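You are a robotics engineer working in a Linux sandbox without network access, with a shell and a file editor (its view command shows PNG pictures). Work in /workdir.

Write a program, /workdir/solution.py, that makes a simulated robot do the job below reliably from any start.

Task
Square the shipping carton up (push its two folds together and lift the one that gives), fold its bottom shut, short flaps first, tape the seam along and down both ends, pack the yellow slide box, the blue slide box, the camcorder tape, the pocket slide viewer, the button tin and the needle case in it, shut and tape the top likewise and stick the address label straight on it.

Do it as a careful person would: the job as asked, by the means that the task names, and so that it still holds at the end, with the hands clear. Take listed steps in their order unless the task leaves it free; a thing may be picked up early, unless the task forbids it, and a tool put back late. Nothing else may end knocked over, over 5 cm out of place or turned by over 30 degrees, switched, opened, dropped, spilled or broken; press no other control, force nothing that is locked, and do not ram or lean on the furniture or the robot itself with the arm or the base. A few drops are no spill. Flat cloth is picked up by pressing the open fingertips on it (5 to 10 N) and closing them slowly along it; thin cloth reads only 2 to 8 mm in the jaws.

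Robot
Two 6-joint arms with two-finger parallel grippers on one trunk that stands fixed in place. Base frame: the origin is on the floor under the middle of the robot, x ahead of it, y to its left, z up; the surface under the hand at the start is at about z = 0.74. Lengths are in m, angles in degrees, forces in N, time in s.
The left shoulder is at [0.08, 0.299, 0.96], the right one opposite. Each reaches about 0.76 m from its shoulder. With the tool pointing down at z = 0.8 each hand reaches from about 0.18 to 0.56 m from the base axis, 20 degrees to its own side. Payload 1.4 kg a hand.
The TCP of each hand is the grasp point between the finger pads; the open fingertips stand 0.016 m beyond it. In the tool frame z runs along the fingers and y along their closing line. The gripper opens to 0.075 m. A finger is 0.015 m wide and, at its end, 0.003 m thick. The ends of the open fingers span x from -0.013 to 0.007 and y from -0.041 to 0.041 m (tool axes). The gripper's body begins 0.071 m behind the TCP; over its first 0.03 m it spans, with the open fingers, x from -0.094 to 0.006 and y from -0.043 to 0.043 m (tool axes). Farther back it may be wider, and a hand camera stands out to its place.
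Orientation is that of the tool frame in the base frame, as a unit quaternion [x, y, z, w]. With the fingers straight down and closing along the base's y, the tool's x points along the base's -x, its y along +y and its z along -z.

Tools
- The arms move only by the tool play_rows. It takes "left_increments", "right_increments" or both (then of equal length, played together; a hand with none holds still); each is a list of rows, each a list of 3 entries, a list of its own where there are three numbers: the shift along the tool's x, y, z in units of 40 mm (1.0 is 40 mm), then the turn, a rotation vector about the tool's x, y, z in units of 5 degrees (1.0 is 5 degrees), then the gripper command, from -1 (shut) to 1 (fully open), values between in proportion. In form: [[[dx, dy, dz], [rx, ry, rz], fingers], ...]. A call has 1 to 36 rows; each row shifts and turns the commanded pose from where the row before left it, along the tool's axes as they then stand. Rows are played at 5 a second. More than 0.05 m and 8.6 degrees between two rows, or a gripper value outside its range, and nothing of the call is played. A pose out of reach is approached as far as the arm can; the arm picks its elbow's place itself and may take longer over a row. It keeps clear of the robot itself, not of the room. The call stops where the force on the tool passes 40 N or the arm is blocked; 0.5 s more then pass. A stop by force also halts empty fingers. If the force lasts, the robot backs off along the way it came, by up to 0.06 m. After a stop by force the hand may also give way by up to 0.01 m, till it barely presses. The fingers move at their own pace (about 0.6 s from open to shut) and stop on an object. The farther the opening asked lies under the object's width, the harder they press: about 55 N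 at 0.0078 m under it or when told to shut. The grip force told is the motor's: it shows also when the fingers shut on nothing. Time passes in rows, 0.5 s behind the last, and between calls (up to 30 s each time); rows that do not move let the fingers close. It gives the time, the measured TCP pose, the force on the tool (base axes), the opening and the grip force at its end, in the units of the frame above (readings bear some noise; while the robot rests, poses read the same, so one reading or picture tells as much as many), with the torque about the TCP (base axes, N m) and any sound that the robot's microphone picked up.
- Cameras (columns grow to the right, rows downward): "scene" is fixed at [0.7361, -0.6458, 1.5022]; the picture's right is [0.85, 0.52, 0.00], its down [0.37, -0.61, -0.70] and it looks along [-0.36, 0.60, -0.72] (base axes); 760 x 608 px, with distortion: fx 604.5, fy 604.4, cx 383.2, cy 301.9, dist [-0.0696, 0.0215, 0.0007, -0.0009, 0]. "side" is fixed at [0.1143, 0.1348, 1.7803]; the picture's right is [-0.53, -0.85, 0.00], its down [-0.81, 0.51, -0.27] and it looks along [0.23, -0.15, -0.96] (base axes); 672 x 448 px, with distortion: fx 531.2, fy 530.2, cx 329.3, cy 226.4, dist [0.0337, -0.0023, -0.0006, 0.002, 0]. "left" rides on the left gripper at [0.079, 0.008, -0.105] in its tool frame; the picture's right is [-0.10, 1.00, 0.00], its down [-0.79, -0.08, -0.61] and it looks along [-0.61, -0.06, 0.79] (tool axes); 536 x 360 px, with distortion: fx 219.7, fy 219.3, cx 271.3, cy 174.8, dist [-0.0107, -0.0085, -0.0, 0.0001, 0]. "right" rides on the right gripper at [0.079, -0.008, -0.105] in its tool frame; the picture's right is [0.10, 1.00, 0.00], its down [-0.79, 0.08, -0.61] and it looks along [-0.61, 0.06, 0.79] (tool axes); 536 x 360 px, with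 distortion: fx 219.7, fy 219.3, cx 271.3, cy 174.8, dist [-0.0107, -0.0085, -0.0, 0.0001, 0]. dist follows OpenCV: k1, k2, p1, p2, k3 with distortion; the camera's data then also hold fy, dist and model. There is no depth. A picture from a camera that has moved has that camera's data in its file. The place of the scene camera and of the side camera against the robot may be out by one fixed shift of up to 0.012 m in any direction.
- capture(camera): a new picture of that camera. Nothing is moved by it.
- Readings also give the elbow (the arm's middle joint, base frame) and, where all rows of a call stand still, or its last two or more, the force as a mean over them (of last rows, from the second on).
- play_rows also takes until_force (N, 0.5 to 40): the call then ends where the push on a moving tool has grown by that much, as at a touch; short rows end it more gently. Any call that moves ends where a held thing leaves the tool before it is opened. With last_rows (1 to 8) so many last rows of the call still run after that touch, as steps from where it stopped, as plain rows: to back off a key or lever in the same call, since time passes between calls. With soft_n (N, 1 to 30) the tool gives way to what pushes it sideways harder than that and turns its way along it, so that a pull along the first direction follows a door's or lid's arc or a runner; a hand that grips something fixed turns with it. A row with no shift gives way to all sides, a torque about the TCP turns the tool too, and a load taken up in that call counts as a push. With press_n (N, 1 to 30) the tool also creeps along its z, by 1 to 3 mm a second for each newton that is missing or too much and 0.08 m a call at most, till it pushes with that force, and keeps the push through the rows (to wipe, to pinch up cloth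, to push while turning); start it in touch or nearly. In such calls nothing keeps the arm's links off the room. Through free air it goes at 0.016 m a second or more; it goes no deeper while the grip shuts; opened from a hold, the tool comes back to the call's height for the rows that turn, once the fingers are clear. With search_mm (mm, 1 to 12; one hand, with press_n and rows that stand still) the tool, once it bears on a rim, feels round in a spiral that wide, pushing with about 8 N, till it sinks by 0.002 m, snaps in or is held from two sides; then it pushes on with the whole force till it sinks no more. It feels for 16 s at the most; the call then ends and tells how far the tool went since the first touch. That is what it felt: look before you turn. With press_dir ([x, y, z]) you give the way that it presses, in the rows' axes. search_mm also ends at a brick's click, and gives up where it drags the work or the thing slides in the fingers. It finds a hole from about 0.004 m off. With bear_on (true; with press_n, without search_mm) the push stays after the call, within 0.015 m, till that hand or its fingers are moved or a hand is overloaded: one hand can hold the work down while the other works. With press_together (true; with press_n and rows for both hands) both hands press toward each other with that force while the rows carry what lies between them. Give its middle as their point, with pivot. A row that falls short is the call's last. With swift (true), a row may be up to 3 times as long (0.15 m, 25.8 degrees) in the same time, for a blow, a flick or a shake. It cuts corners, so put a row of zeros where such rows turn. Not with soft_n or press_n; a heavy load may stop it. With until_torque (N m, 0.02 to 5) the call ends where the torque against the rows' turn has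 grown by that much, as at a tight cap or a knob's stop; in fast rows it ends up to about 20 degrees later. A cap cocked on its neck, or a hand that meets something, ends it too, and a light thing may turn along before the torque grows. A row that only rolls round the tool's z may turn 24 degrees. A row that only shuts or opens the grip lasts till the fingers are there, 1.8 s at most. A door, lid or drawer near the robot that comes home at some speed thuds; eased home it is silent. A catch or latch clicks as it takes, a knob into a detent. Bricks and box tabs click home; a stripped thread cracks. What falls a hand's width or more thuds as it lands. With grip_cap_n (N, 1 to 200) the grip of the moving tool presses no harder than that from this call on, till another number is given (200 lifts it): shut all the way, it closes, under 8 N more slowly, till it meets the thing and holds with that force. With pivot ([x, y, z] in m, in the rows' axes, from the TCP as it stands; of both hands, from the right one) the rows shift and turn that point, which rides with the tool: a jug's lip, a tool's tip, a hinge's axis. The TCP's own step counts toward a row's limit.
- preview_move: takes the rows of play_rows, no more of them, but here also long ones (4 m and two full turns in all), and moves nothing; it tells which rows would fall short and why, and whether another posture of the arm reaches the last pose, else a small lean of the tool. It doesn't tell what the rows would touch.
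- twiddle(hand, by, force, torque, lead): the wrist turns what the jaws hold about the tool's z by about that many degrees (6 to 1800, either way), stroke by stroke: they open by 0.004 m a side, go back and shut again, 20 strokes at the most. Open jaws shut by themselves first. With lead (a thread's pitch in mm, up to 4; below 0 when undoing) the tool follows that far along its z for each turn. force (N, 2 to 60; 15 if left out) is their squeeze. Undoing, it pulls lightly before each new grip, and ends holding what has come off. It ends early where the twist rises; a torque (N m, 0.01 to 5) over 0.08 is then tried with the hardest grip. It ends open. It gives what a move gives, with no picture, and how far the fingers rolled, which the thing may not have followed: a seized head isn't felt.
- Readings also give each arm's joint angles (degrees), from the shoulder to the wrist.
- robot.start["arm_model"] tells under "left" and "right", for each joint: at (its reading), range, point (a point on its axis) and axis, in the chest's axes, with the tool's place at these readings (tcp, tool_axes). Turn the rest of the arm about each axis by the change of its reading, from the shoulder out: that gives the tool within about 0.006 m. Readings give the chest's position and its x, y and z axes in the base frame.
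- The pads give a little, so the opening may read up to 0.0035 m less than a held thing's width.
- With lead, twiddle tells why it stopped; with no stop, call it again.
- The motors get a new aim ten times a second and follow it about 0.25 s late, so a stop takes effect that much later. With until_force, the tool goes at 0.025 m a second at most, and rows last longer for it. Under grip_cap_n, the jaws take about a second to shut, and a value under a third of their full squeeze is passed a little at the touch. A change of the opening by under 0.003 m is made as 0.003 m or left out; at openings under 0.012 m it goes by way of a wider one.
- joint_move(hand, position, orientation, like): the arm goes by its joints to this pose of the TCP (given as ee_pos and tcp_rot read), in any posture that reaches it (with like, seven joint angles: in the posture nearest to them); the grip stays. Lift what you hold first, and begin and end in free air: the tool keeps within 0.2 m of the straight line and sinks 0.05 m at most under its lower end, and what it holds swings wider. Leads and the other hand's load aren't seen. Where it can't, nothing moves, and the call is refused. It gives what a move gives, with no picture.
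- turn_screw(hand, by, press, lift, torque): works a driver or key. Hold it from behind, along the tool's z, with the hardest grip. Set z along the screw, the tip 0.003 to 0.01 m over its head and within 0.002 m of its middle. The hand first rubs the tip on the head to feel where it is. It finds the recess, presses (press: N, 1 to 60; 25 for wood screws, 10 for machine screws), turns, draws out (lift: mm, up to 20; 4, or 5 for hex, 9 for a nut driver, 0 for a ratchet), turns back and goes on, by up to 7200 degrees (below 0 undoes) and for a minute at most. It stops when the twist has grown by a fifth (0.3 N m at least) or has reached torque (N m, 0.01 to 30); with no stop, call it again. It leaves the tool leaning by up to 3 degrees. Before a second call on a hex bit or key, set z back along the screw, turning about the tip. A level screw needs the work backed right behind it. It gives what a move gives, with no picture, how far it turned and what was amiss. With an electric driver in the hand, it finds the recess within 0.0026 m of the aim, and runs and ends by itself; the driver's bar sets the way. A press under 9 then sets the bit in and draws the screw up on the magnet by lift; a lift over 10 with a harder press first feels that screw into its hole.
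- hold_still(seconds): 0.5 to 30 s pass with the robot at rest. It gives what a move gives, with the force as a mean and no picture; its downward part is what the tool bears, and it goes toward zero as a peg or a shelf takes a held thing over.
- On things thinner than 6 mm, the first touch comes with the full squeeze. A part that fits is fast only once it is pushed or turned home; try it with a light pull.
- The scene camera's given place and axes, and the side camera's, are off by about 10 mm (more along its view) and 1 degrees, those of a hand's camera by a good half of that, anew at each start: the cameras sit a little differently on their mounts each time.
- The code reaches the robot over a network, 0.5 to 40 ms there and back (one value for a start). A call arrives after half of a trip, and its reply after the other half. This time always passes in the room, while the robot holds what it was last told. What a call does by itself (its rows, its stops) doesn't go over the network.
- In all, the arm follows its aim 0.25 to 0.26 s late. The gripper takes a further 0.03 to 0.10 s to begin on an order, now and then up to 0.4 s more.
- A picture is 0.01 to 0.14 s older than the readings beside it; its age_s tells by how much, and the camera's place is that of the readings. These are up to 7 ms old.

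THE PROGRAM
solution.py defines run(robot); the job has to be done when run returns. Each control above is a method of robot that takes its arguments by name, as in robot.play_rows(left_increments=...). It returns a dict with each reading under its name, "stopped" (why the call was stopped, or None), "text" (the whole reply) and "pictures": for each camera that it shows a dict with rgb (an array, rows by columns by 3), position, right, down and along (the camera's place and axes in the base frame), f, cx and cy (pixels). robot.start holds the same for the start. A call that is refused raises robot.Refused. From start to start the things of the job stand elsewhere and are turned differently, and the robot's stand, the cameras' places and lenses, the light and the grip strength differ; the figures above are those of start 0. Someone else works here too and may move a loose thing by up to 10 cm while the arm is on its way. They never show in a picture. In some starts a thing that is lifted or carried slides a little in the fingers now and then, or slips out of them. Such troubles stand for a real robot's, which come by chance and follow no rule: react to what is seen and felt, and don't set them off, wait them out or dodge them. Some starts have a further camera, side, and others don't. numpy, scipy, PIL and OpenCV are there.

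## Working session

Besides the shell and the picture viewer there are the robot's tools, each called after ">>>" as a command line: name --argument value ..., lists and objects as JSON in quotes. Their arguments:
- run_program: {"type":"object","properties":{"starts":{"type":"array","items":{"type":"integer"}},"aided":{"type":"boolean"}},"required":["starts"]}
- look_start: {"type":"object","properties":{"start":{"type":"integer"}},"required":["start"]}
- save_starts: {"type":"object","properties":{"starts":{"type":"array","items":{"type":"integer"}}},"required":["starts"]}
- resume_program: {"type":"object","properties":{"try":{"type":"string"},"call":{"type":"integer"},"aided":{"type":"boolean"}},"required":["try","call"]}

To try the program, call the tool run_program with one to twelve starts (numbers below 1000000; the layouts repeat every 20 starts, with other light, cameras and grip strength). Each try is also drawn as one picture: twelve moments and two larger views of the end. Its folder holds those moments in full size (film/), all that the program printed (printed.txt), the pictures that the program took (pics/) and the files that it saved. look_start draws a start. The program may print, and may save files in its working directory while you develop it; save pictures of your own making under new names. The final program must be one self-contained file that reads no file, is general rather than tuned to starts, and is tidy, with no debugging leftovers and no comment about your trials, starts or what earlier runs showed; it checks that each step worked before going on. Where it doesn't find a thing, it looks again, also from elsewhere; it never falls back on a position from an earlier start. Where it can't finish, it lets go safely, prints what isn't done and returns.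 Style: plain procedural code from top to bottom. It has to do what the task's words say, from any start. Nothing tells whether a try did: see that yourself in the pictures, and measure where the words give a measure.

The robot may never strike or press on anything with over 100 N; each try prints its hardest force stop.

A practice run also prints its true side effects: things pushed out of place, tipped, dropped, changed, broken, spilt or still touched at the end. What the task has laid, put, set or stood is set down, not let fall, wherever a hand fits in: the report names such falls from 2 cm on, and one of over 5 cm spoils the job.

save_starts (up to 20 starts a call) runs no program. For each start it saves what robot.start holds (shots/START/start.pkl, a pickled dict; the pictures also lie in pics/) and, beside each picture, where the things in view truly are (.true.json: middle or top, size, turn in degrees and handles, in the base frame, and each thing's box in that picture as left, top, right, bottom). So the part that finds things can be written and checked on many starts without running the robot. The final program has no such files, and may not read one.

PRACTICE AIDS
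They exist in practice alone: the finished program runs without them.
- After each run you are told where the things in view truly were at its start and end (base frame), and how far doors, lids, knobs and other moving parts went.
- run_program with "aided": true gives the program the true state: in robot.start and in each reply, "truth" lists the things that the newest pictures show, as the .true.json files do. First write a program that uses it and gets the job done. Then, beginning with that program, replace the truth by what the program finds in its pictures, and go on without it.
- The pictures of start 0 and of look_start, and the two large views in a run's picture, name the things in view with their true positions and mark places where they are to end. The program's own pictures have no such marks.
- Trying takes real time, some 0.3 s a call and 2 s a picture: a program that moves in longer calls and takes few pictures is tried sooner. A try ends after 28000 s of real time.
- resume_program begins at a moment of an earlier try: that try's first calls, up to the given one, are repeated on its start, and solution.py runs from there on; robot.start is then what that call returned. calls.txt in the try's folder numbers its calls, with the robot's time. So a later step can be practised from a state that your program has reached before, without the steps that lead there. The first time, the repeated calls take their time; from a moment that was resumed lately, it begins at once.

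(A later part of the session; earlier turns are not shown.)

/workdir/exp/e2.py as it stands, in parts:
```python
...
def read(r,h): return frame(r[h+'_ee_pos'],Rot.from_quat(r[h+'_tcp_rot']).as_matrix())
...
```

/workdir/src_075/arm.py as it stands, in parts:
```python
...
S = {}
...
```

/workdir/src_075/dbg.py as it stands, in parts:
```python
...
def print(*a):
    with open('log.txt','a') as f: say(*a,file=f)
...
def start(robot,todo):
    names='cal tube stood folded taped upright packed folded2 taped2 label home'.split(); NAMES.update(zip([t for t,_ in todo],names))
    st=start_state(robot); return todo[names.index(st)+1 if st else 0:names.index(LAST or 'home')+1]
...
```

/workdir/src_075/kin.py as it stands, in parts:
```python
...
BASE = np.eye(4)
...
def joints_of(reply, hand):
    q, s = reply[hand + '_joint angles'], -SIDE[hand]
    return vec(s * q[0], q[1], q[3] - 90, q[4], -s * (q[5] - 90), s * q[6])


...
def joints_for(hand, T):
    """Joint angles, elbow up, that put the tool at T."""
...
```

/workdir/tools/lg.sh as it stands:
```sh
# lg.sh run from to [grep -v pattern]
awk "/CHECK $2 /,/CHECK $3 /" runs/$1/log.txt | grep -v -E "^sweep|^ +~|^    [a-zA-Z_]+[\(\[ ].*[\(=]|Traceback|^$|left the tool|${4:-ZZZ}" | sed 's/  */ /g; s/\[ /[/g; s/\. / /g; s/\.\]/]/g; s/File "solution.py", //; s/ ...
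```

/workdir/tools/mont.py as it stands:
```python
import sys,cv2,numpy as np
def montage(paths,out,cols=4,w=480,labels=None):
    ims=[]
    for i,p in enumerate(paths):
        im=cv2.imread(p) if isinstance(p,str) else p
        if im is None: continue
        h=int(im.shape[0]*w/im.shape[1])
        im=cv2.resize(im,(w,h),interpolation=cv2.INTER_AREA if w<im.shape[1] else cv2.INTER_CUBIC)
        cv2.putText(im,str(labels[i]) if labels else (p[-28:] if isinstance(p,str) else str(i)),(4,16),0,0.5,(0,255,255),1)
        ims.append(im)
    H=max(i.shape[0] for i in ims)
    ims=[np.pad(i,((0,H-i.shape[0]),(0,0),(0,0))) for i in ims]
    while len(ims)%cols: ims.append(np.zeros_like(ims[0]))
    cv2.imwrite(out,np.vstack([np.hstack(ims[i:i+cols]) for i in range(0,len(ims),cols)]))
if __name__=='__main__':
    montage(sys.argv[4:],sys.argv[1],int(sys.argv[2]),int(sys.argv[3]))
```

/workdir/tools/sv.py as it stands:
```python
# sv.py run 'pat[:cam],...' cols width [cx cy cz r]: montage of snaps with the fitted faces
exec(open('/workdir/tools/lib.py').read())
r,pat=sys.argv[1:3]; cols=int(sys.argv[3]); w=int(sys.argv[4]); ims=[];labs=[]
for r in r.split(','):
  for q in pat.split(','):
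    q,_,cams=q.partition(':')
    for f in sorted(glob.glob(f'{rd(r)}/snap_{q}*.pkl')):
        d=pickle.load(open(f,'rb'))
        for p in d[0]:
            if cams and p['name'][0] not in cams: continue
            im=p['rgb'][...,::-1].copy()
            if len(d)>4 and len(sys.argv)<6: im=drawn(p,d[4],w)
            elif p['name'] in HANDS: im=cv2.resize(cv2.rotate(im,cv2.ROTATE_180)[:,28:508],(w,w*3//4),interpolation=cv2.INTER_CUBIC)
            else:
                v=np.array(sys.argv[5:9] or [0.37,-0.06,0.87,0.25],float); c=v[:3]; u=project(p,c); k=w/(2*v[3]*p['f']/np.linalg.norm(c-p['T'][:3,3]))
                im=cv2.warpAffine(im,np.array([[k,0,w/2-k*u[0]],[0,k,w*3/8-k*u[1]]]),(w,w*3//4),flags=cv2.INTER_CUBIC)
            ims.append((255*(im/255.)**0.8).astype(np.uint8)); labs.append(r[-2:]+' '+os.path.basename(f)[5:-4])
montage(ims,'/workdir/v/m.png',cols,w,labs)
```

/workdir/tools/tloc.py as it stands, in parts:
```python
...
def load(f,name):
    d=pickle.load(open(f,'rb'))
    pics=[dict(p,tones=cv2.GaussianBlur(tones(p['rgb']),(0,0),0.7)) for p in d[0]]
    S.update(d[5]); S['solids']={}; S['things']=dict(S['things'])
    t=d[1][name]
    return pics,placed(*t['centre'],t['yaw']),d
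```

```bash
cd /workdir; cp -r src src_075; for r in runs/075_start*; do echo "== $r $(cat $r/printed.txt)"; grep -E "TAPE|LEANT|SLIPPED|FEEDER|LABEL|MOVED|met at|FAILED|STOP.*force|short by" $r/log.txt | sed 's/  */ /g' | cut -c1-130; grep -E "^[0-9]+ (edge|wall2) " $r/log.txt | awk '{printf "%s ", $6}'; grep -E "^[0-9]+ hung " $r/log.txt | awk '{printf "%s ", $7}'; echo; done
```

```text
== runs/075_start2000 
 SLIPPED right
83 TAPE [27 27 29 28 28 27 25 27 27 27 26 28 27 18 16]
 MOVED [ -0.047 0.054 0. -35. ] 0.16310853775384807 0.6022794705143268
 SLIPPED left
 SLIPPED left
 LEANT right [ 0. -0. 1. -0. -3. 0.] [ -0. -13. -12. 91. 0. 0.]
 LEANT right [ 0. -0. 1. -0. -6. 0.] [ 0. -10. -18. 94. 0. 0.]
 LEANT right [ 0. -0. 1. -0. -6. 0.] [ 0. -10. -18. 94. 0. 0.]
 LEANT right [ 0. -0. 1. -0. -6. 0.] [ 0. -10. -18. 94. 0. 0.]
168 TAPE [27 28 28 27 26 26 26 26 26 26 26 27 25 20 21]
 FEEDER [4.522 4.461 4.93 ]
 LABEL [ 0.001 -0.008 -0.001 1.021]
-49.0 -49.0 -55.0 -55.0 90 171 171 178 
== runs/075_start2308 
56 TAPE [23 24 27 26 25 25 24 24 24 25 24 24 25 15 14]
 MOVED [-0.14 -0.016 0. -6. ] 0.139365128397103 0.45499926710025573
 LEANT left [ 0. -0. 0. -0. -2. 0.] [-55. 63. -76. 82. -6. 1.]
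 TXT 564 left hand out of reach, approached as far as the arm can: row 9 (row 9: the arm can't take that pose from this posture; s
 TXT 565 left hand out of reach, approached as far as the arm can: row 2 (row 2: the arm can't take that pose from this posture; s
 STOP 589 stopped in row 2 (left hand): the force on the tool passed its limit at 47 N (the readings are from after the stop); the
 LEANT left [ 1. -0. 0. -0. -3. 0.] [-56. 63. -76. 82. -6. 1.]
 LEANT left [ 1. -0. 0. -0. -3. 0.] [-56. 63. -76. 82. -6. 1.]
 LEANT left [ 1. -0. 0. -0. -3. 0.] [-56. 63. -76. 82. -6. 1.]
 LEANT left [ 1. -0. 0. -0. -3. 0.] [-56. 63. -76. 82. -6. 1.]
 MOVED [ -0.121 -0.168 0. -14. ] 0.34779115637311586 0.5537784139945803
135 TAPE [23 24 27 26 26 25 24 27 25 25 25 25 26 23 23]
 FEEDER [4.437 4.378 4.479]
 LABEL [ 0.007 0.001 -0.001 0.749]
-50.0 -50.0 -57.0 -57.0 90 156 176 180 
== runs/075_start2512 
64 TAPE [30 26 29 29 28 26 27 25 24 23 24 25 24 25 22]
146 TAPE [26 28 28 28 25 25 25 23 21 27 26 25 25 22 22]
 FEEDER [4.513 4.451 4.437]
 LABEL [ 0.003 0.006 -0.003 0.903]
-48.0 -47.0 -56.0 -56.0 90 169 173 180 
== runs/075_start2716 
72 TAPE [29 29 30 29 29 27 27 26 22 24 25 24 24 20 18]
 MOVED [-0.027 -0.109 0. 39. ] 0.4546397258422421 0.6943126374652028
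 MOVED [-0.031 -0.113 0. 39. ] 0.49288197801507794 0.7200688743176152
 MOVED [-0.027 -0.101 0. 35. ] 0.494229779741329 0.7410029837837466
 MOVED [-0.031 -0.117 0. 39. ] 0.44986944273864765 0.6618951680504399
 MOVED [-0.023 -0.109 0. 39. ] 0.45345601951085923 0.6838849183012659
 MOVED [-0.027 -0.109 0. 39. ] 0.4428335863474732 0.6785066301120859
 MOVED [-0.047 -0.113 0. 39. ] 0.4929782988023651 0.7135287513161028
 MOVED [-0.074 -0.136 0. 39. ] 0.3439469385073847 0.5645942530912972
 MOVED [-0.093 -0.172 0. 39. ] 0.2212501544332474 0.4842961359128884
152 TAPE [27 27 27 26 26 28 28 26 26 25 26 25 26 25 24]
 FEEDER [4.441 4.4 4.373]
 LABEL [-0.003 0.006 -0.001 0.975]
-46.0 -46.0 -54.0 -54.0 90 170 173 180 
== runs/075_start2817 
56 TAPE [26 25 29 28 29 28 27 25 24 24 24 24 24 18 17]
met at 0.0
 SLIPPED left
144 TAPE [28 26 29 28 27 27 26 26 25 24 25 24 17 18 19]
 FEEDER [4.518 4.481 4.468]
 LABEL [ 0.005 -0. -0.002 1.173]
-48.0 -48.0 -55.0 -55.0 90 171 177 179 
== runs/075_start2918 
 MOVED [-0.144 -0.102 0. 39. ] 0.2373870051730378 0.4790274311581419
 MOVED [-0.062 -0.16 0. 35. ] 0.40109456623200884 0.6251995411191429
57 TAPE [27 27 29 28 28 25 25 26 26 27 28 26 25 21 21]
 MOVED [-0.14 -0.172 0. 15. ] 0.15101472822153514 0.3717512301849141
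met at 0.0
 MOVED [ -0.128 -0.128 0. -14. ] 0.3633426685039521 0.6011431158922703
 MOVED [ -0.124 -0.136 0. -14. ] 0.27716069209427807 0.6528761607699684
138 TAPE [26 25 31 27 26 25 26 27 26 25 25 25 25 22 23]
 FEEDER [4.414 4.369 4.38 ]
 LABEL [-0.003 0.003 0.001 1.15 ]
-51.0 -51.0 -59.0 -59.0 90 167 177 180 
== runs/075_start3002 
64 TAPE [26 28 27 25 25 27 23 23 22 22 23 23 24 15 24]
 MOVED [ -0.039 0.019 0. -35. ] 0.26592117876623034 0.5526175783759403
 MOVED [ -0.007 -0.105 0. -39. ] 0.3211234229152246 0.565155788322021
 MOVED [ -0.011 -0.109 0. -39. ] 0.276773065412561 0.4800747702797455
149 TAPE [26 28 29 28 27 26 24 24 22 25 25 23 26 22 23]
 FEEDER [4.5 4.446 4.442]
 LABEL [ 0.007 0.001 -0. -0.314]
-51.0 -51.0 -56.0 -56.0 90 158 178 180 
== runs/075_start3103 
72 TAPE [27 26 28 29 29 28 27 24 24 23 24 24 25 25 25]
151 TAPE [26 27 30 30 28 27 26 24 25 21 26 22 24 23 22]
 FEEDER [4.494 4.439 4.456]
 LABEL [-0.002 0.005 0. -0.283]
-52.0 -52.0 -59.0 -59.0 90 163 177 180 
== runs/075_start3204 
64 TAPE [27 29 30 31 29 28 28 26 26 25 23 24 23 23 23]
 MOVED [ -0.051 0.015 0. -39. ] 0.1421801614102711 0.4331276184680039
147 TAPE [24 28 26 27 28 26 26 25 23 23 25 23 23 23 21]
 FEEDER [4.293 4.241 4.282]
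 LABEL [ 0.004 -0.003 0.001 -0.637]
-54.0 -54.0 -58.0 -58.0 90 163 175 180 
== runs/075_start3306 
 MOVED [-0.062 -0.172 0. 31. ] 0.344589416679347 0.5473115486238862
 SLIPPED right
 SLIPPED right
70 TAPE [27 26 27 26 27 26 26 27 27 27 27 27 27 26 24]
 MOVED [-0.039 -0.129 0. 35. ] 0.4284241864581004 0.7272563187136805
 MOVED [-0.035 -0.132 0. 31. ] 0.43618425112132 0.706848112528764
 SLIPPED left
 MOVED [-0.035 -0.117 0. 35. ] 0.5487346898615544 0.8130509293218589
met at 0.0
 MOVED [-0.039 -0.125 0. 35. ] 0.4662372066645953 0.7220590162607355
met at 0.036989094102690336
 MOVED [-0.035 -0.113 0. 35. ] 0.4582530614445404 0.751208961797118
 MOVED [-0.031 -0.121 0. 39. ] 0.49479623030084857 0.7500798693555342
 MOVED [-0.031 -0.113 0. 39. ] 0.5296233015960302 0.7529672429717964
 MOVED [-0.062 -0.14 0. 31. ] 0.49955129707926266 0.7331256398526381
 MOVED [-0.093 -0.172 0. 39. ] 0.32953123737852874 0.6085923356475588
 MOVED [-0.125 -0.172 0. -6. ] 0.20746808187478977 0.5483543696048157
154 TAPE [27 28 29 29 27 27 27 26 27 27 26 25 24 25 23]
 FEEDER [4.464 4.412 4.419]
 LABEL [ 0. 0.006 -0.001 0.265]
-54.0 -53.0 -56.0 -56.0 90 161 176 180 
== runs/075_start3407 
met at 0.0
72 TAPE [27 28 28 27 27 26 24 23 23 23 25 25 23 18 20]
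 SLIPPED left
met at 0.00956577310113578
met at 0.0
153 TAPE [26 27 29 28 27 26 24 24 22 22 25 25 24 25 22]
 FEEDER [4.419 4.392 4.38 ]
 LABEL [0.002 0.004 0.001 0.213]
-50.0 -50.0 -58.0 -58.0 90 164 177 180 
== runs/075_start3509 
94 TAPE [27 27 26 28 27 26 25 24 22 22 23 23 18 17 18]
 MOVED [ -0.058 0.023 0. -39. ] 0.4066327372916169 0.7865850320186545
 SLIPPED left
 SLIPPED left
 LEANT right [ 0. 0. 0. 0. -2. -0.] [ -1. -11. -18. 91. 1. -1.]
 LEANT right [ 0. 0. 0. 0. -2. -0.] [ -1. -11. -18. 91. 1. -1.]
 LEANT right [ 0. 0. 0. 0. -2. -0.] [ -1. -11. -18. 91. 1. -1.]
180 TAPE [27 27 28 27 27 27 26 24 22 21 25 26 17 21 23]
 FEEDER [5.577 4.599 4.585]
 FEEDER [4.536 4.463 4.449]
 LABEL [-0.002 0.006 0.002 0.854]
-54.0 -54.0 -58.0 -58.0 91 167 178 180 
```

```bash
cd /workdir && sh tools/lg.sh 075_start2308 upright packed | sed 's/ [a-z]*bf=[0-9]*//g' | cut -c1-230 | head -40; grep -A3 "TXT 564" runs/075_start2308/log.txt | cut -c1-300;  sed -n 584,592p runs/075_start2308/calls.txt; sh tools/lg.sh 075_start3509 taped2 label | sed 's/ [a-z]*f=[0-9]*//g' | cut -c1-200
```

```text
CHECK upright 443 t 540.2 wall 1016
73 pocket slide viewer [.224 .084 .765] -90 [.66 .63] vs truth [-14 0 -1] 1 tilt 0
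74 pick [.405, -.066, .799] -61.0 90 lw=87 | l [.224 .075 .762] e[1 -3 2] f[0 0 -1] w65.0 r [.278 -.3 1.056] e[0 0 0] f[0 0 0] w0.0
75 carton [.328 -.107 .799] -58.2 by [3 -13 2] .6 th 91 [3 0 2 -2] s0.58 vs truth [-13 0 -1] 2.3 tilt 0
76 stow [.405, -.066, .799] -60.0 90 | l [.397 -.152 .805] e[2 -4 10] f[1 -1 -1] w62.3 r [.278 -.3 1.056] e[0 0 0] f[0 0 0] w0.0
CHECK pocket1 471 t 566.8 wall 1047
77 button tin [.237 .17 .762] -28 [.66 .81] vs truth [-16 1 -0] -29 tilt 0
78 pick [.408, -.064, .799] -60.0 90 lw=87 | l [.235 .163 .758] e[-1 -1 1] f[0 0 1] w53.6 r [.278 -.3 1.056] e[0 0 0] f[0 0 0] w0.0
79 carton [.335 -.104 .799] -58.4 by [6 3 3] -.2 th 91 [1 -0 -0 -1] s0.55 vs truth [-10 3 -1] 1.4 tilt 0
80 stow [.408, -.064, .799] -60.0 90 | l [.341 -.182 .779] e[0 0 4] f[0 -1 0] w53.2 r [.278 -.3 1.056] e[0 0 0] f[0 0 0] w0.0
CHECK button1 501 t 597.0 wall 1080
81 yellow slide box [.503 .121 .764] 15 [.79 .72] vs truth [-13 4 -0] 1 tilt 0
82 pick [.408, -.066, .799] -60.0 90 lw=87 | l [.522 .125 .752] e[-2 -1 -1] f[0 0 -1] w53.6 r [.278 -.3 1.056] e[0 0 0] f[0 0 0] w0.0
83 carton [.334 -.112 .799] -58.1 by [-1 -8 2] .3 th 92 [-1 1 2 -2] s0.61 vs truth [-10 -4 -1] 1.7 tilt 0 lw=87
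 STOP 523 stopped in row 1 (left hand): the arm was blocked (forearm on something outside); the commanded pose is now the measured one
84 stow [.408, -.065, .799] -60.0 90 | l [.371 -.106 .767] e[-3 4 -4] f[1 -1 0] w53.6 r [.278 -.3 1.056] e[0 0 0] f[0 0 0] w0.0
CHECK yellow1 533 t 629.7 wall 1117
85 blue slide box [.416 .276 .764] 166 [.85 .76] vs truth [-18 6 3] 2 tilt 10
86 pick [.408, -.066, .799] -60.0 90 lw=87 | l [.439 .273 .756] e[1 2 3] f[1 -1 -4] w55.5 r [.278 -.299 1.056] e[0 0 0] f[0 0 0] w0.0
 LEANT left [0 -0 0 -0 -2 0] [-55 63 -76 82 -6 1]
87 carton [.335 -.106 .799] -58.4 by [1 6 3] -.3 th 92 [1 -0 0 -1] s0.57 vs truth [-9 3 -1] 1.4 tilt 0 lw=87
 STOP 555 stopped in row 2 (left hand): the arm was blocked (forearm on something outside); the commanded pose is now the measured one
88 stow [.406, -.066, .799] -60.0 90 | l [.304 -.136 .771] e[-10 5 -4] f[1 0 0] w54.0 r [.278 -.3 1.056] e[0 0 0] f[0 0 0] w0.0 | TXT 564 left hand out of reach, approached as far as the arm can: row 9 (row 9: the arm can't take t
CHECK blue1 565 t 663.1 wall 1160
89 camcorder tape [.31 .244 .757] 98 [.69 .71] vs truth [-17 3 -1] 2 tilt 0
90 pick [.405, -.066, .799] -59.0 90 lw=87 | l [.313 .222 .755] e[0 0 2] f[1 0 -4] w52.4 r [.278 -.3 1.056] e[0 0 0] f[0 0 0] w0.0
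91 carton [.331 -.109 .799] -58.0 by [-3 -3 3] .4 th 92 [-0 1 0 -0] s0.57 vs truth [-10 1 -1] 1.4 tilt 0 lw=87
 STOP 589 stopped in row 2 (left hand): the force on the tool passed its limit at 47 N (the readings are from after the stop); the commanded pose is now the measured one
92 stow [.405, -.066, .799] -59.0 90 | l [.354 -.108 .791] e[-6 5 -12] f[1 -1 3] w52.4 r [.278 -.299 1.056] e[0 0 0] f[0 0 0] w0.0
CHECK camcorder1 596 t 695.8 wall 1200
93 needle case [.32 .081 .757] 14 [.75 .74] vs truth [-14 3 -2] 1 tilt 0
94 pick [.408, -.071, .799] -61.0 90 lw=87 | l [.347 .082 .753] e[6 -4 2] f[0 0 5] w29.6 r [.278 -.299 1.056] e[0 0 0] f[0 0 0] w0.0
95 carton [.333 -.116 .799] -59.3 by [2 -8 2] -1.4 th 92 [-2 1 1 -2] s0.60 vs truth [-11 -3 -1] 1.2 tilt 0 lw=87
 LEANT left [1 -0 0 -0 -3 0] [-56 63 -76 82 -6 1]
96 stow [.408, -.071, .799] -61.0 90 | l [.309 -.136 .804] e[-3 15 1] f[0 1 4] w29.6 r [.278 -.3 1.056] e[0 0 0] f[0 0 0] w0.0
 LEANT left [1 -0 0 -0 -3 0] [-56 63 -76 82 -6 1]
CHECK needle1 625 t 727.7 wall 1239
97 carton [.335 -.115 .799] -58.6 by [2 2 2] .7 th 92 [-1 0 1 -1] s0.54 vs truth [-10 -1 -1] 1.9 tilt 0
 LEANT left [1 -0 0 -0 -3 0] [-56 63 -76 82 -6 1]
  TXT 564 left hand out of reach, approached as far as the arm can: row 9 (row 9: the arm can't take that pose from this posture; short by 0.006 m and 1.0 degrees)
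  TXT 565 left hand out of reach, approached as far as the arm can: row 2 (row 2: the arm can't take that pose from this posture; short by 0.027 m and 4.0 degrees)
CHECK blue1 565 t 663.1 wall 1160
89 camcorder tape [0.31  0.244 0.757] 98 [0.69 0.71] vs truth [-17.   3.  -1.] 2 tilt 0
584 682.5 s capture
585 685.0 s play_rows
586 685.8 s play_rows
587 686.8 s play_rows
588 687.7 s play_rows
589 688.8 s play_rows
590 689.8 s play_rows
591 691.8 s play_rows
592 692.5 s play_rows

CHECK taped2 984 t 1135.3 wall 1926
181 carton [.435 -.105 .799] -54.1 by [1 -4 5] 2.2 th 91 [90 91 89 87] s0.47 vs truth [5 21 0] 4.0 tilt 0
182 carton [.402 -.055 .799] -54.3 by [-1 6 4] -.2 th 91 [90 90 86 87] s0.44 vs truth [4 18 0] 4.4 tilt 0
183 address label [.427 -.417 .826] 3 [.89 .63] vs truth [19 24 2] 4 tilt 0
184 label [.463, -.031, .799] -59.0 90 | l [.275 .303 1.057] e[-2 3 2] f[-1 0 2] w74.5 r [.385 -.424 .826] e[-1 1 -1] f[5 -3 -5] w43.7
185 peeled [.463, -.031, .799] -59.0 90 | l [.275 .303 1.057] e[-2 3 2] f[-1 0 2] w74.5 r [.436 -.426 .963] e[-1 -4 7] f[-2 1 1] w0.0
 FEEDER [5.577 4.599 4.585]
186 address label [.434 -.417 .827] 2 [.9 .66] vs truth [26 24 3] 3 tilt 0
187 label [.463, -.031, .799] -59.0 90 | l [.275 .303 1.057] e[-2 3 2] f[-1 0 2] w74.5 r [.4 -.424 .829] e[2 0 1] f[-2 1 2] w44.1
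188 peeled [.463, -.031, .799] -59.0 90 | l [.275 .303 1.057] e[-2 3 2] f[-1 0 2] w74.5 r [.445 -.423 .962] e[1 -1 5] f[-2 1 2] w0.0
 FEEDER [4.536 4.463 4.449]
189 carton [.398 -.056 .799] -54.6 by [-4 -1 3] -.3 th 91 [90 90 88 88] s0.64 vs truth [0 17 0] 4.0 tilt 0 lw=89
190 over [.463, -.031, .799] -59.0 90 | l [.275 .303 1.057] e[-2 3 2] f[-1 0 2] w74.5 r [.409 -.068 .944] e[0 -1 -1] f[1 1 1] w0.0
191 laid [.463, -.031, .799] -59.0 90 | l [.275 .303 1.058] e[-2 3 2] f[-1 0 2] w74.5 r [.42 -.082 .864] e[-2 1 2] f[0 -1 1] w0.0
192 out [.463, -.032, .799] -59.0 90 lw=89 | l [.38 -.04 .855] e[-2 0 6] f[2 -3 -17] w0.0 r [.452 -.126 .91 ] e[1 0 0] f[0 0 -1] w12.2
193 pressed [.463, -.032, .799] -59.0 90 lw=89 | l [.381 -.04 .855] e[-2 -1 6] f[2 -3 -17] w0.0 r [.426 -.089 .868] e[1 1 0] f[0 -1 1] w0.0
194 address label [.392 -.05 .852] 126 [.79] vs truth [7 20 3] 4 tilt 0
 LABEL [-.002 .006 .002 .854]
CHECK label 1084 t 1234.0 wall 2094
```

View /workdir/runs/075_start3407/film.png

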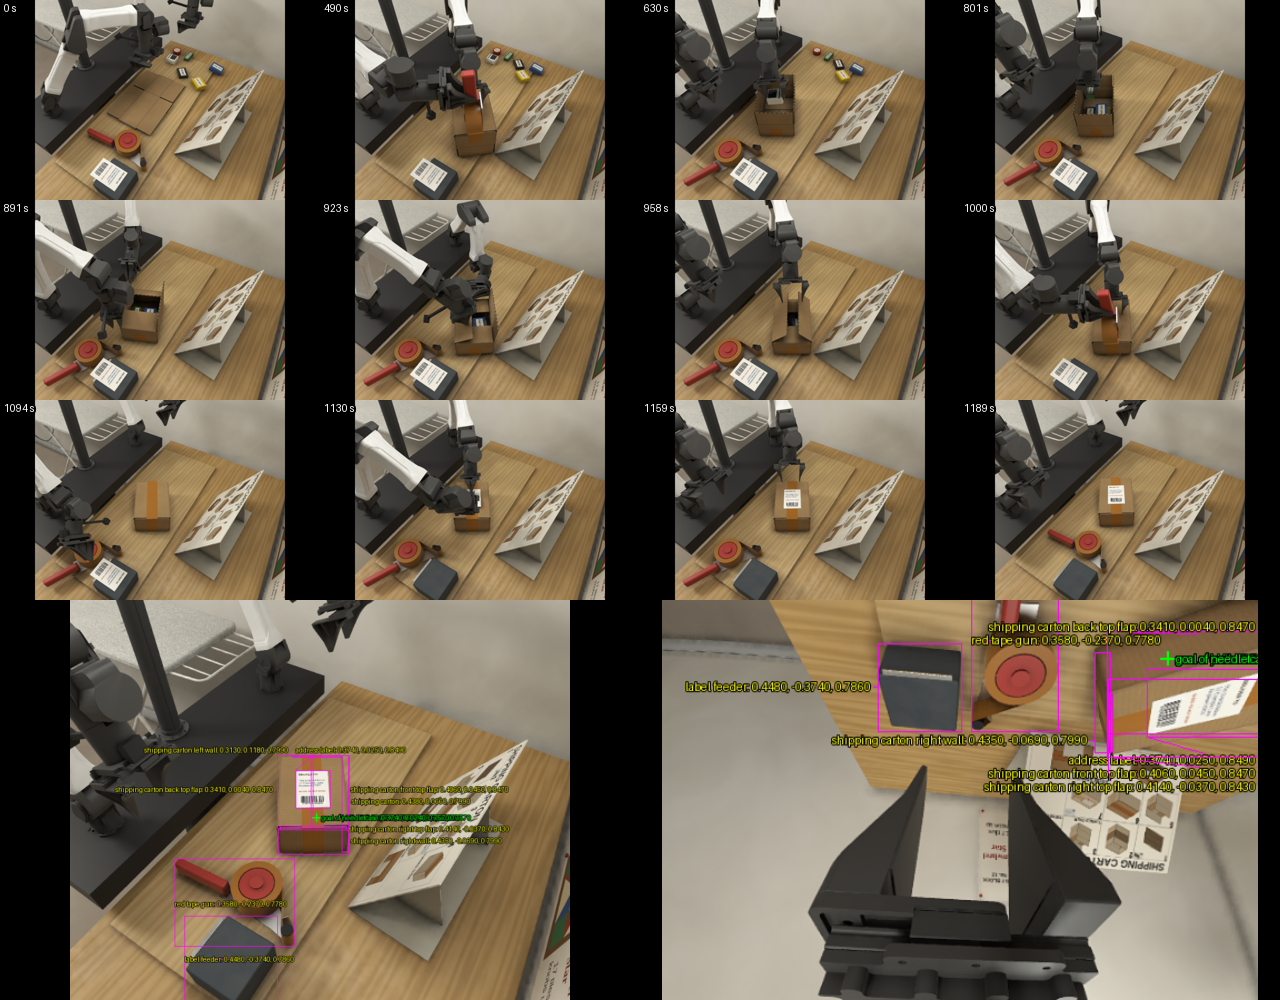

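```bash
cd /workdir && grep -c "STOP.*blocked" runs/07[145]_start*/log.txt | grep -v ":0"; python3 tools/sv.py 075_start2308 '084,088,092' 3 520 0.3 -0.05 0.92 0.25; cat > /tmp/a.py <<'E'
exec(open('/workdir/tools/lib.py').read())
r='runs/075_start2308'
st=pickle.load(open(r+'/ck_upright.pkl','rb'))[0]; S.update(st); BASE[:]=st['base']; print(S['offset'])
for k in (75,76,79,80,83,84,87,88,91,92,95,96):
    d=pickle.load(open(glob.glob(r+'/snap_%03d_*'%k)[0],'rb')); print(k,joints_of(d[3],'left'),joints_for('left',d[2]['left']).round(),d[3]['left_ft_force'])
E
python3 /tmp/a.py; python3 -c "
import pickle
d=pickle.load(open('shots/0/start.pkl','rb'))
print([(j['at'],j['range']) for j in d['arm_model']['left']['joints']])"
```

```text
runs/075_start2308/log.txt:2
{'left': array([ 1.264, -0.265,  0.783,  1.957, -1.006, -1.429]), 'right': array([ 1.507, -0.331,  0.073, -0.081, -0.841, -3.064])}
75 [-57.   36.6 -26.7  41.1   1.8   5.5] [-56.  37. -26.  43.   1.   4.] [-1.8, 3.5, -0.9]
76 [-58.3  47.9 -11.4  12.9  10.6  10. ] [-57.  49. -10.  15.   9.   9.] [-0.4, 0.4, 0.5]
79 [-56.9  40.2 -32.2  44.   -4.5   0.5] [-56.  41. -31.  46.  -6.  -1.] [-0.4, 1.4, 0.4]
80 [-55.7  50.7 -10.7  10.9 -13.3  -4.6] [-55.  51. -10.  13. -14.  -6.] [-0.9, 1.1, -0.1]
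83 [-57.1  60.5 -71.8  77.    2.9   5.2] [-56.  61. -71.  79.   2.   4.] [0.4, 0.2, 0.2]
84 [-58.5  72.1 -56.   63.1  14.    4. ] [-57.  73. -55.  65.  13.   3.] [2.2, -1.7, -0.3]
87 [-56.4  57.3 -65.3  72.8  -5.    2. ] [-55.  58. -64.  75.  -6.   1.] [-1.0, 1.8, -0.6]
88 [-56.3  69.5 -51.5  63.  -14.7   3. ] [-55.  70. -50.  65. -16.   2.] [-0.7, 0.2, -0.6]
91 [-56.8  58.1 -67.1  74.9   1.3   4.4] [-55.  59. -66.  77.   0.   3.] [-1.2, 3.0, -1.0]
92 [-58.1  70.  -58.3  68.6   8.5   2.8] [-57.  71. -57.  71.   7.   1.] [1.9, -3.0, 1.1]
95 [-57.3  58.8 -66.6  73.7  -4.4   0.9] [-56.  59. -65.  76.  -5.  -1.] [1.3, -0.6, 0.0]
96 [-56.   73.3 -66.7  75.  -14.5   3.5] [-55.  74. -66.  77. -15.   2.] [1.7, -1.9, -1.1]Traceback (most recent call last):
  File "<string>", line 4, in <module>
    print([(j['at'],j['range']) for j in d['arm_model']['left']['joints']])
                                         ~~~~~~~~~~~~~~~~~~~~~~^^^^^^^^^^
KeyError: 'joints'
```

View /workdir/v/m.png

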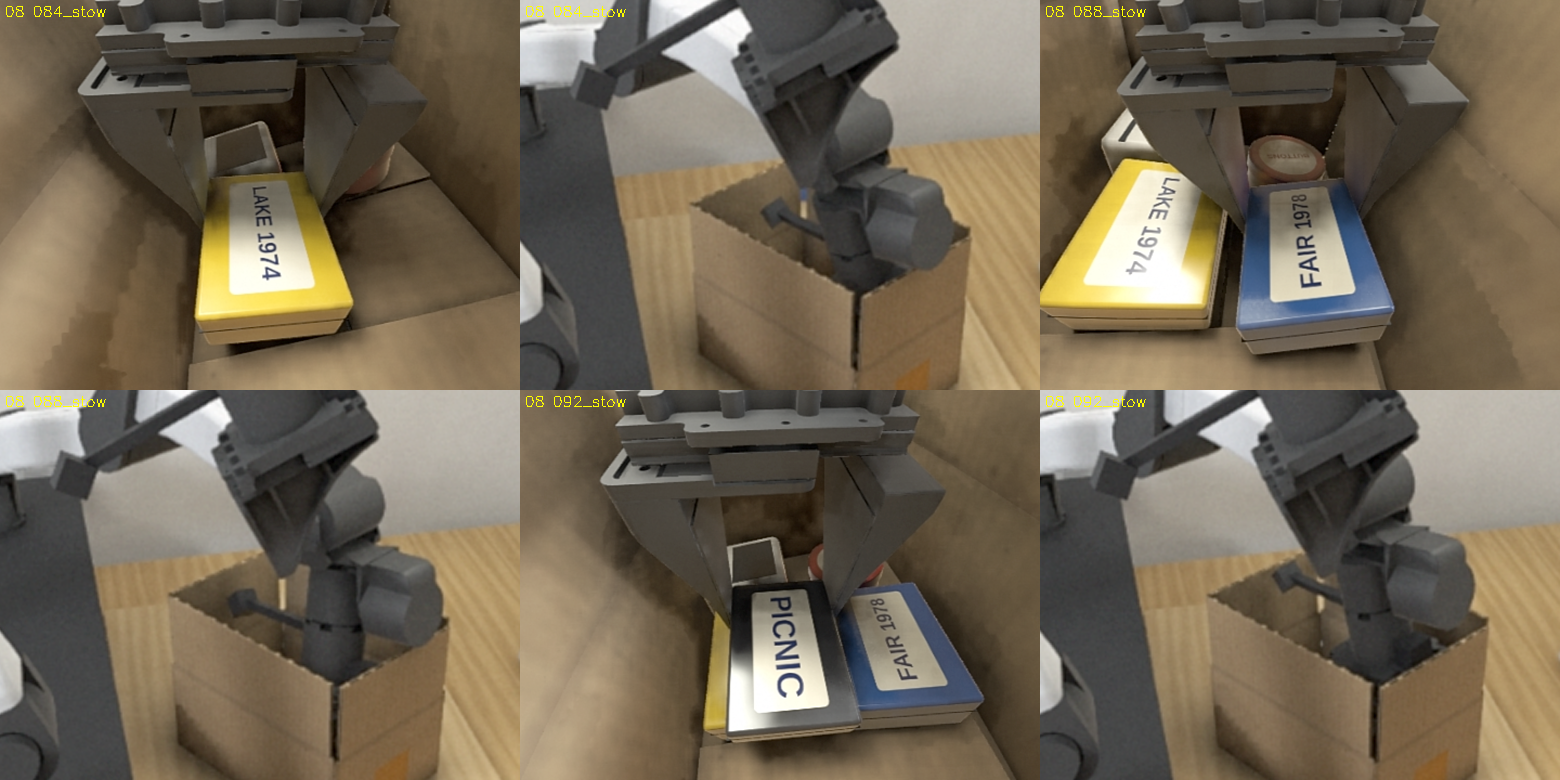

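```bash
cd /workdir && for r in runs/075_start*; do echo "${r: -4} rise: $(grep '^rise' $r/log.txt | awk '{printf "%s ",$2}') over:$(grep -cE '^[0-9]+ over' $r/log.txt) iron:$(grep -cE '^[0-9]+ iron' $r/log.txt) picks:$(grep -cE '^[0-9]+ pick' $r/log.txt) shorts: $(grep -oE '(left|right) a-?[0-9]+' $r/log.txt | sed 's/left a/l/;s/right a/r/' | tr '\n' ' ')"; done; sh tools/lg.sh 075_start3306 button1 packed | sed 's/ [a-z]*bf=[0-9]*//g; s/ r \[.*//' | grep -v MOVED | cut -c1-200 | head -40
```

```text
2000 rise: 0.0017  over:2 iron:2 picks:11 shorts: r3 r26 r45 r66 r90 r106 l5 l26 l44 l59 l75 l101 r7 r34 r58 r82 r108 l5 l24 l43 l61 l78 l108 
2308 rise: 0.0032  over:2 iron:2 picks:6 shorts: r5 r29 r53 r79 r105 l5 l27 l47 l64 l82 l113 r4 r27 r47 r70 r94 r112 l3 l28 l51 l79 l115 
2512 rise: 0.0018  over:2 iron:2 picks:8 shorts: r1 r21 r41 r61 r80 r101 l8 l31 l51 l71 l97 r4 r27 r47 r73 r98 l6 l31 l54 l77 l106 
2716 rise: 0.0015  over:2 iron:2 picks:8 shorts: r5 r28 r49 r71 r93 r107 l5 l27 l48 l68 l92 r2 r24 r45 r70 r98 l7 l31 l53 l77 l106 
2817 rise: 0.0011  over:2 iron:2 picks:7 shorts: r6 r32 r56 r81 r105 l4 l25 l45 l65 l87 l116 r6 r28 r40 r46 r57 r65 r73 r80 r115 l4 l26 l45 l64 l83 l110 
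2918 rise: 0.0019  over:2 iron:2 picks:7 shorts: r2 r28 r50 r74 r101 l4 l25 l43 l62 l77 l106 r1 r19 r38 r57 r78 r103 l8 l33 l55 l84 l116 
3002 rise: 0.0021  over:2 iron:2 picks:8 shorts: r1 r25 r44 r63 r81 r101 l5 l24 l42 l59 l73 l102 r6 r33 r59 r87 r115 l9 l34 l57 l80 l112 
3103 rise: 0.0019  over:2 iron:2 picks:8 shorts: r2 r23 r44 r68 r94 r113 l9 l35 l58 l78 l109 r6 r34 r59 r86 r116 l8 l31 l55 l81 l112 
3204 rise: 0.002  over:2 iron:2 picks:8 shorts: r3 r24 r47 r69 r92 r109 l5 l22 l39 l55 l70 l91 l111 r6 r30 r55 r80 r102 l3 l23 l41 l59 l78 l105 
3306 rise: 0.0019  over:2 iron:2 picks:9 shorts: r4 r28 r53 r79 r107 l5 l27 l48 l69 l95 r4 r27 r50 r76 r103 l7 l31 l54 l77 l108 
3407 rise: 0.0022  over:2 iron:2 picks:9 shorts: r3 r28 r54 r81 r111 l2 l23 l43 l63 l83 l117 r6 r31 r55 r79 r103 l5 l27 l49 l71 l98 
3509 rise: 0.0022  over:2 iron:2 picks:10 shorts: r-6 r-5 r-4 r-4 r-3 r-3 r-3 r-3 r-3 r-3 r-3 r-3 r-7 r-4 r-3 r-3 r-1 r-1 r-1 r-1 r-1 r-1 r-1 r-1 r-3 r16 r31 r49 r68 r92 r114 l2 l23 l43 l63 l87 l117 r4 r29 r56 r83 r114 l7 l31 l53 l78 l108 

CHECK button1 593 t 713.0 wall 1210
97 yellow slide box [.447 .31 .763] -121 [.86 .77] vs truth [-9 -1 -1] -1 tilt 0
98 pick [.404, -.027, .799] -58.0 90 | l [.458 .33 .75 ] e[-1 1 -2] f[0 0 -2] w53.8
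 SLIPPED left
99 yellow slide box [.455 .32 .763] -121 [.85 .78] vs truth [-8 -0 -1] -1 tilt 0
100 pick [.404, -.027, .799] -58.0 90 lw=88 | l [.464 .338 .752] e[-2 -1 0] f[0 0 -2] w53.8
101 carton [.331 -.071 .799] -58.8 by [-2 -2 2] -1.2 th 91 [-1 -3 0 -0] s0.62 vs truth [-10 -0 -0] -.8 tilt 0
met at .0 | l [.369 -.066 .799] e[-2 3 26] f[3 -1 -7] w53.8
102 stow [.404, -.027, .799] -58.0 90 | l [.369 -.066 .799] e[-2 3 26] f[3 -1 -7] w53.8
CHECK yellow1 640 t 762.0 wall 1262
103 blue slide box [.523 .42 .761] 89 [.88 .67] vs truth [-4 -1 -1] -1 tilt 16
104 pick [.404, -.027, .799] -58.0 90 | l [.524 .442 .749] e[1 0 0] f[0 0 -1] w58.6
105 carton [.331 -.071 .799] -58.8 by [1 0 1] .0 th 91 [-1 -0 -0 -1] s0.60 vs truth [-10 -0 -0] -.8 tilt 0
met at .036989094102690336 | l [.312 -.109 .826] e[2 -3 16] f[-2 -1 -12] w53.1
106 stow [.404, -.027, .799] -58.0 90 | l [.312 -.109 .826] e[2 -3 16] f[-2 -1 -12] w53.1
CHECK blue1 669 t 794.3 wall 1298
107 camcorder tape [.326 .289 .756] 0 [.85 .76] vs truth [-7 0 -2] 0 tilt 0
108 pick [.401, -.019, .799] -61.0 90 ltf=-5 lw=88 | l [.349 .288 .754] e[1 -1 2] f[0 0 -3] w52.5
109 carton [.326 -.06 .799] -61.1 by [-5 11 1] -2.4 th 92 [2 -1 -1 -1] s0.65 vs truth [-10 -0 -0] -.2 tilt 0 ltf=-5
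110 stow [.401, -.019, .799] -61.0 90 | l [.353 -.068 .808] e[-1 -2 6] f[1 0 -2] w52.5
CHECK camcorder1 699 t 823.7 wall 1326
111 needle case [.322 .405 .757] 157 [.81 .79] vs truth [-8 0 -2] 0 tilt 0
112 pick [.401, -.019, .799] -61.0 90 ltf=-5 lw=88 | l [.342 .396 .754] e[-1 -1 3] f[0 0 -2] w29.4
113 carton [.326 -.061 .799] -61.2 by [-0 -1 1] -.1 th 92 [-1 -1 -1 -1] s0.60 vs truth [-10 -1 -0] -.3 tilt 0 ltf=-5
114 stow [.401, -.019, .799] -61.0 90 | l [.304 -.094 .802] e[0 1 -1] f[0 0 -1] w29.4
CHECK needle1 727 t 853.8 wall 1353
115 carton [.326 -.06 .799] -61.2 by [0 1 0] .0 th 92 [1 -1 -1 -1] s0.59 vs truth [-10 0 -0] -.2 tilt 0 ltf=-5
116 pocket slide viewer [.673 .001 .77 ] 85 [.5 .46] vs truth [268 100 -3] -36 tilt 0
117 button tin [.664 .056 .763] 60 [.38 .29]
118 yellow slide box [.632 .314 .764] -5 [.23 .41]
119 blue slide box [.654 -.002 .761] -106 [.44 .46]
120 camcorder tape [.65 .312 .756] 175 [.55 .4 ]
121 needle case [.635 .591 .758] -6 [.43 .25]
CHECK packed 735 t 861.2 wall 1369
```

```bash
cd /workdir && sh tools/lg.sh 075_start3306 upright button1 | sed 's/ [a-z]*bf=[0-9]*//g; s/ r \[.*//' | grep -v MOVED | cut -c1-200; python3 tools/sv.py 075_start3306 '096:l,101:l,102:l,105:l,106:l,109:l' 3 520; cp v/m.png v/a.png; sh tools/lg.sh 075_start3509 stood shorts0 | cut -c1-200 | sed -n '1,8p;28,32p'
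```

```text
CHECK upright 512 t 625.9 wall 1111
87 pocket slide viewer [.22 .29 .763] -90 [.64 .8 ] vs truth [-8 2 -3] 0 tilt 0
88 pick [.401, -.023, .799] -58.0 90 lw=88 | l [.228 .29 .751] e[3 0 1] f[-1 0 -4] w55.4
89 pocket slide viewer [.426 .431 .764] -90 [.7 .74] vs truth [-3 0 -2] 0 tilt 0
90 pick [.401, -.023, .799] -58.0 90 | l [.432 .431 .752] e[0 0 2] f[2 0 -4] w55.7
91 carton [.329 -.067 .799] -57.7 by [0 1 1] .2 th 91 [0 1 1 -0] s0.59 vs truth [-10 0 -0] .1 tilt 0
92 stow [.404, -.025, .799] -58.0 90 | l [.397 -.108 .778] e[1 -1 4] f[1 -1 -1] w55.7
CHECK pocket1 567 t 680.4 wall 1177
93 button tin [.219 .379 .763] -71 [.61 .84] vs truth [-9 3 1] 19 tilt 0
94 pick [.407, -.024, .799] -58.0 90 lw=88 | l [.215 .385 .762] e[-3 1 0] f[0 0 -1] w55.0
95 carton [.333 -.069 .799] -57.6 by [4 -3 0] .1 th 91 [-1 -1 1 -1] s0.58 vs truth [-11 -2 -0] .5 tilt 0
96 stow [.407, -.024, .799] -58.0 90 | l [.341 -.149 .788] e[1 -2 3] f[0 -2 -2] w54.4
CHECK button1 593 t 713.0 wall 1210

CHECK stood 250 t 307.7 wall 489
41 carton [.344 -.029 .873] -63.8 by [-0 0 5] -1.7 th 87 [-2 -2 2 -0] s0.60 vs truth [3 14 -0] 2.3 tilt 0 lw=84
take | l [.256 -.018 .978] e[1 -1 0] f[0 0 0] w2.7 r [.382 -.272 .856] e[0 -1 -2] f[-2 -2 3] w49.8
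42 carton [.33 -.063 .873] -63.0 by [-10 2 -3] -1.0 th 85 [1 -2 -2 2] s0.56 vs truth [-1 16 -2] 2.6 tilt 1 lw=84
right a-6 r59 F2.5 | l [.252 -.06 .98 ] e[1 -4 2] f[1 -2 -1] w2.7 r [.333 -.197 .976] e[2 -8 2] f[-1 3 4] w0.0
43 right a-5 r60 F5.5 [.264, -.11, .876] -65.0 91 lw=84 rbf=4 | l [.253 -.058 .981] e[3 -2 3] f[2 -5 -1] w2.7 r [.334 -.196 .976] e[8 -20 3] f[-3 8 2] w0.0
44 right a-4 r60 F7.5 [.264, -.11, .875] -65.0 91 lw=84 rbf=4 | l [.253 -.057 .98 ] e[3 -1 2] f[3 -7 -1] w2.7 r [.334 -.195 .976] e[8 -20 3] f[-4 10 2] w0.0
63 right a-1 r54 F11 [.263, -.105, .873] -64.0 90 lw=82 rbf=5 | l [.251 -.052 .978] e[1 4 0] f[4 -12 -2] w2.7 r [.328 -.194 .971] e[7 -20 -1] f[-5 14 -2] w0.0
64 right a-1 r54 F11 [.263, -.105, .873] -64.0 90 lw=82 rbf=5 | l [.251 -.052 .978] e[1 4 0] f[4 -12 -2] w2.7 r [.328 -.194 .971] e[7 -20 -1] f[-5 14 -2] w0.0
right a-3 r59 F2.5 | l [.252 -.062 .984] e[1 -6 6] f[1 -2 -1] w2.7 r [.336 -.193 .975] e[-1 -6 1] f[-1 2 1] w0.0
65 right a16 r57 F5.5 [.264, -.115, .877] -65.0 91 lw=85 rbf=24 | l [.251 -.059 .981] e[1 -3 3] f[2 -5 -1] w2.7 r [.329 -.176 .973] e[-2 -5 1] f[-2 4 -1] w0.0
right a31 r55 F5.5 | l [.251 -.058 .979] e[1 -2 1] f[2 -5 -1] w2.7 r [.324 -.163 .966] e[-1 -7 1] f[-2 4 -4] w0.0
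```

View /workdir/v/a.png

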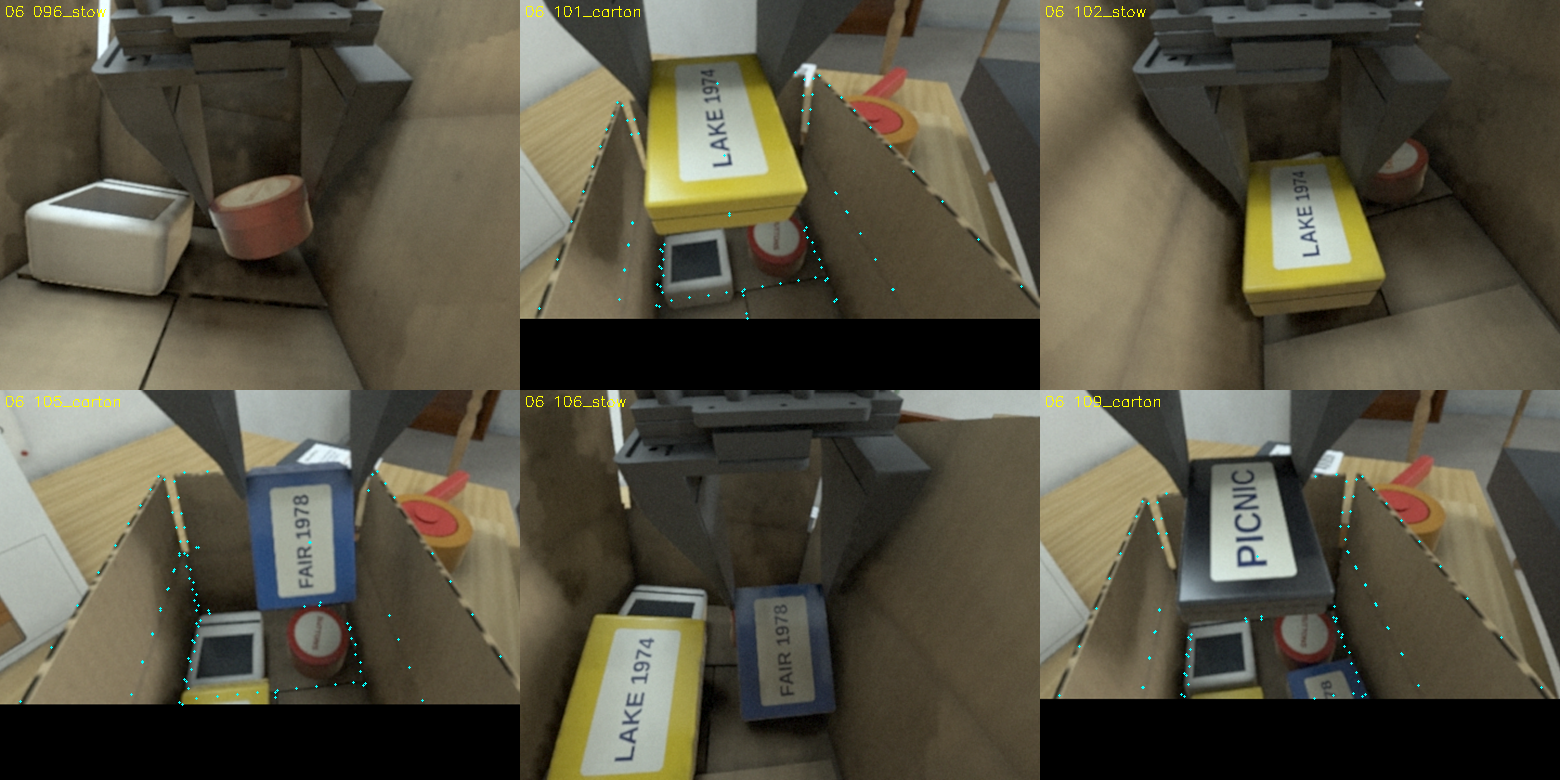

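```bash
cd /workdir && python3 tools/sv.py 075_start3509 '042:r,043:s,063:s,065:s' 2 560 0.33 -0.19 0.97 0.09
```

```text
(no output)
```

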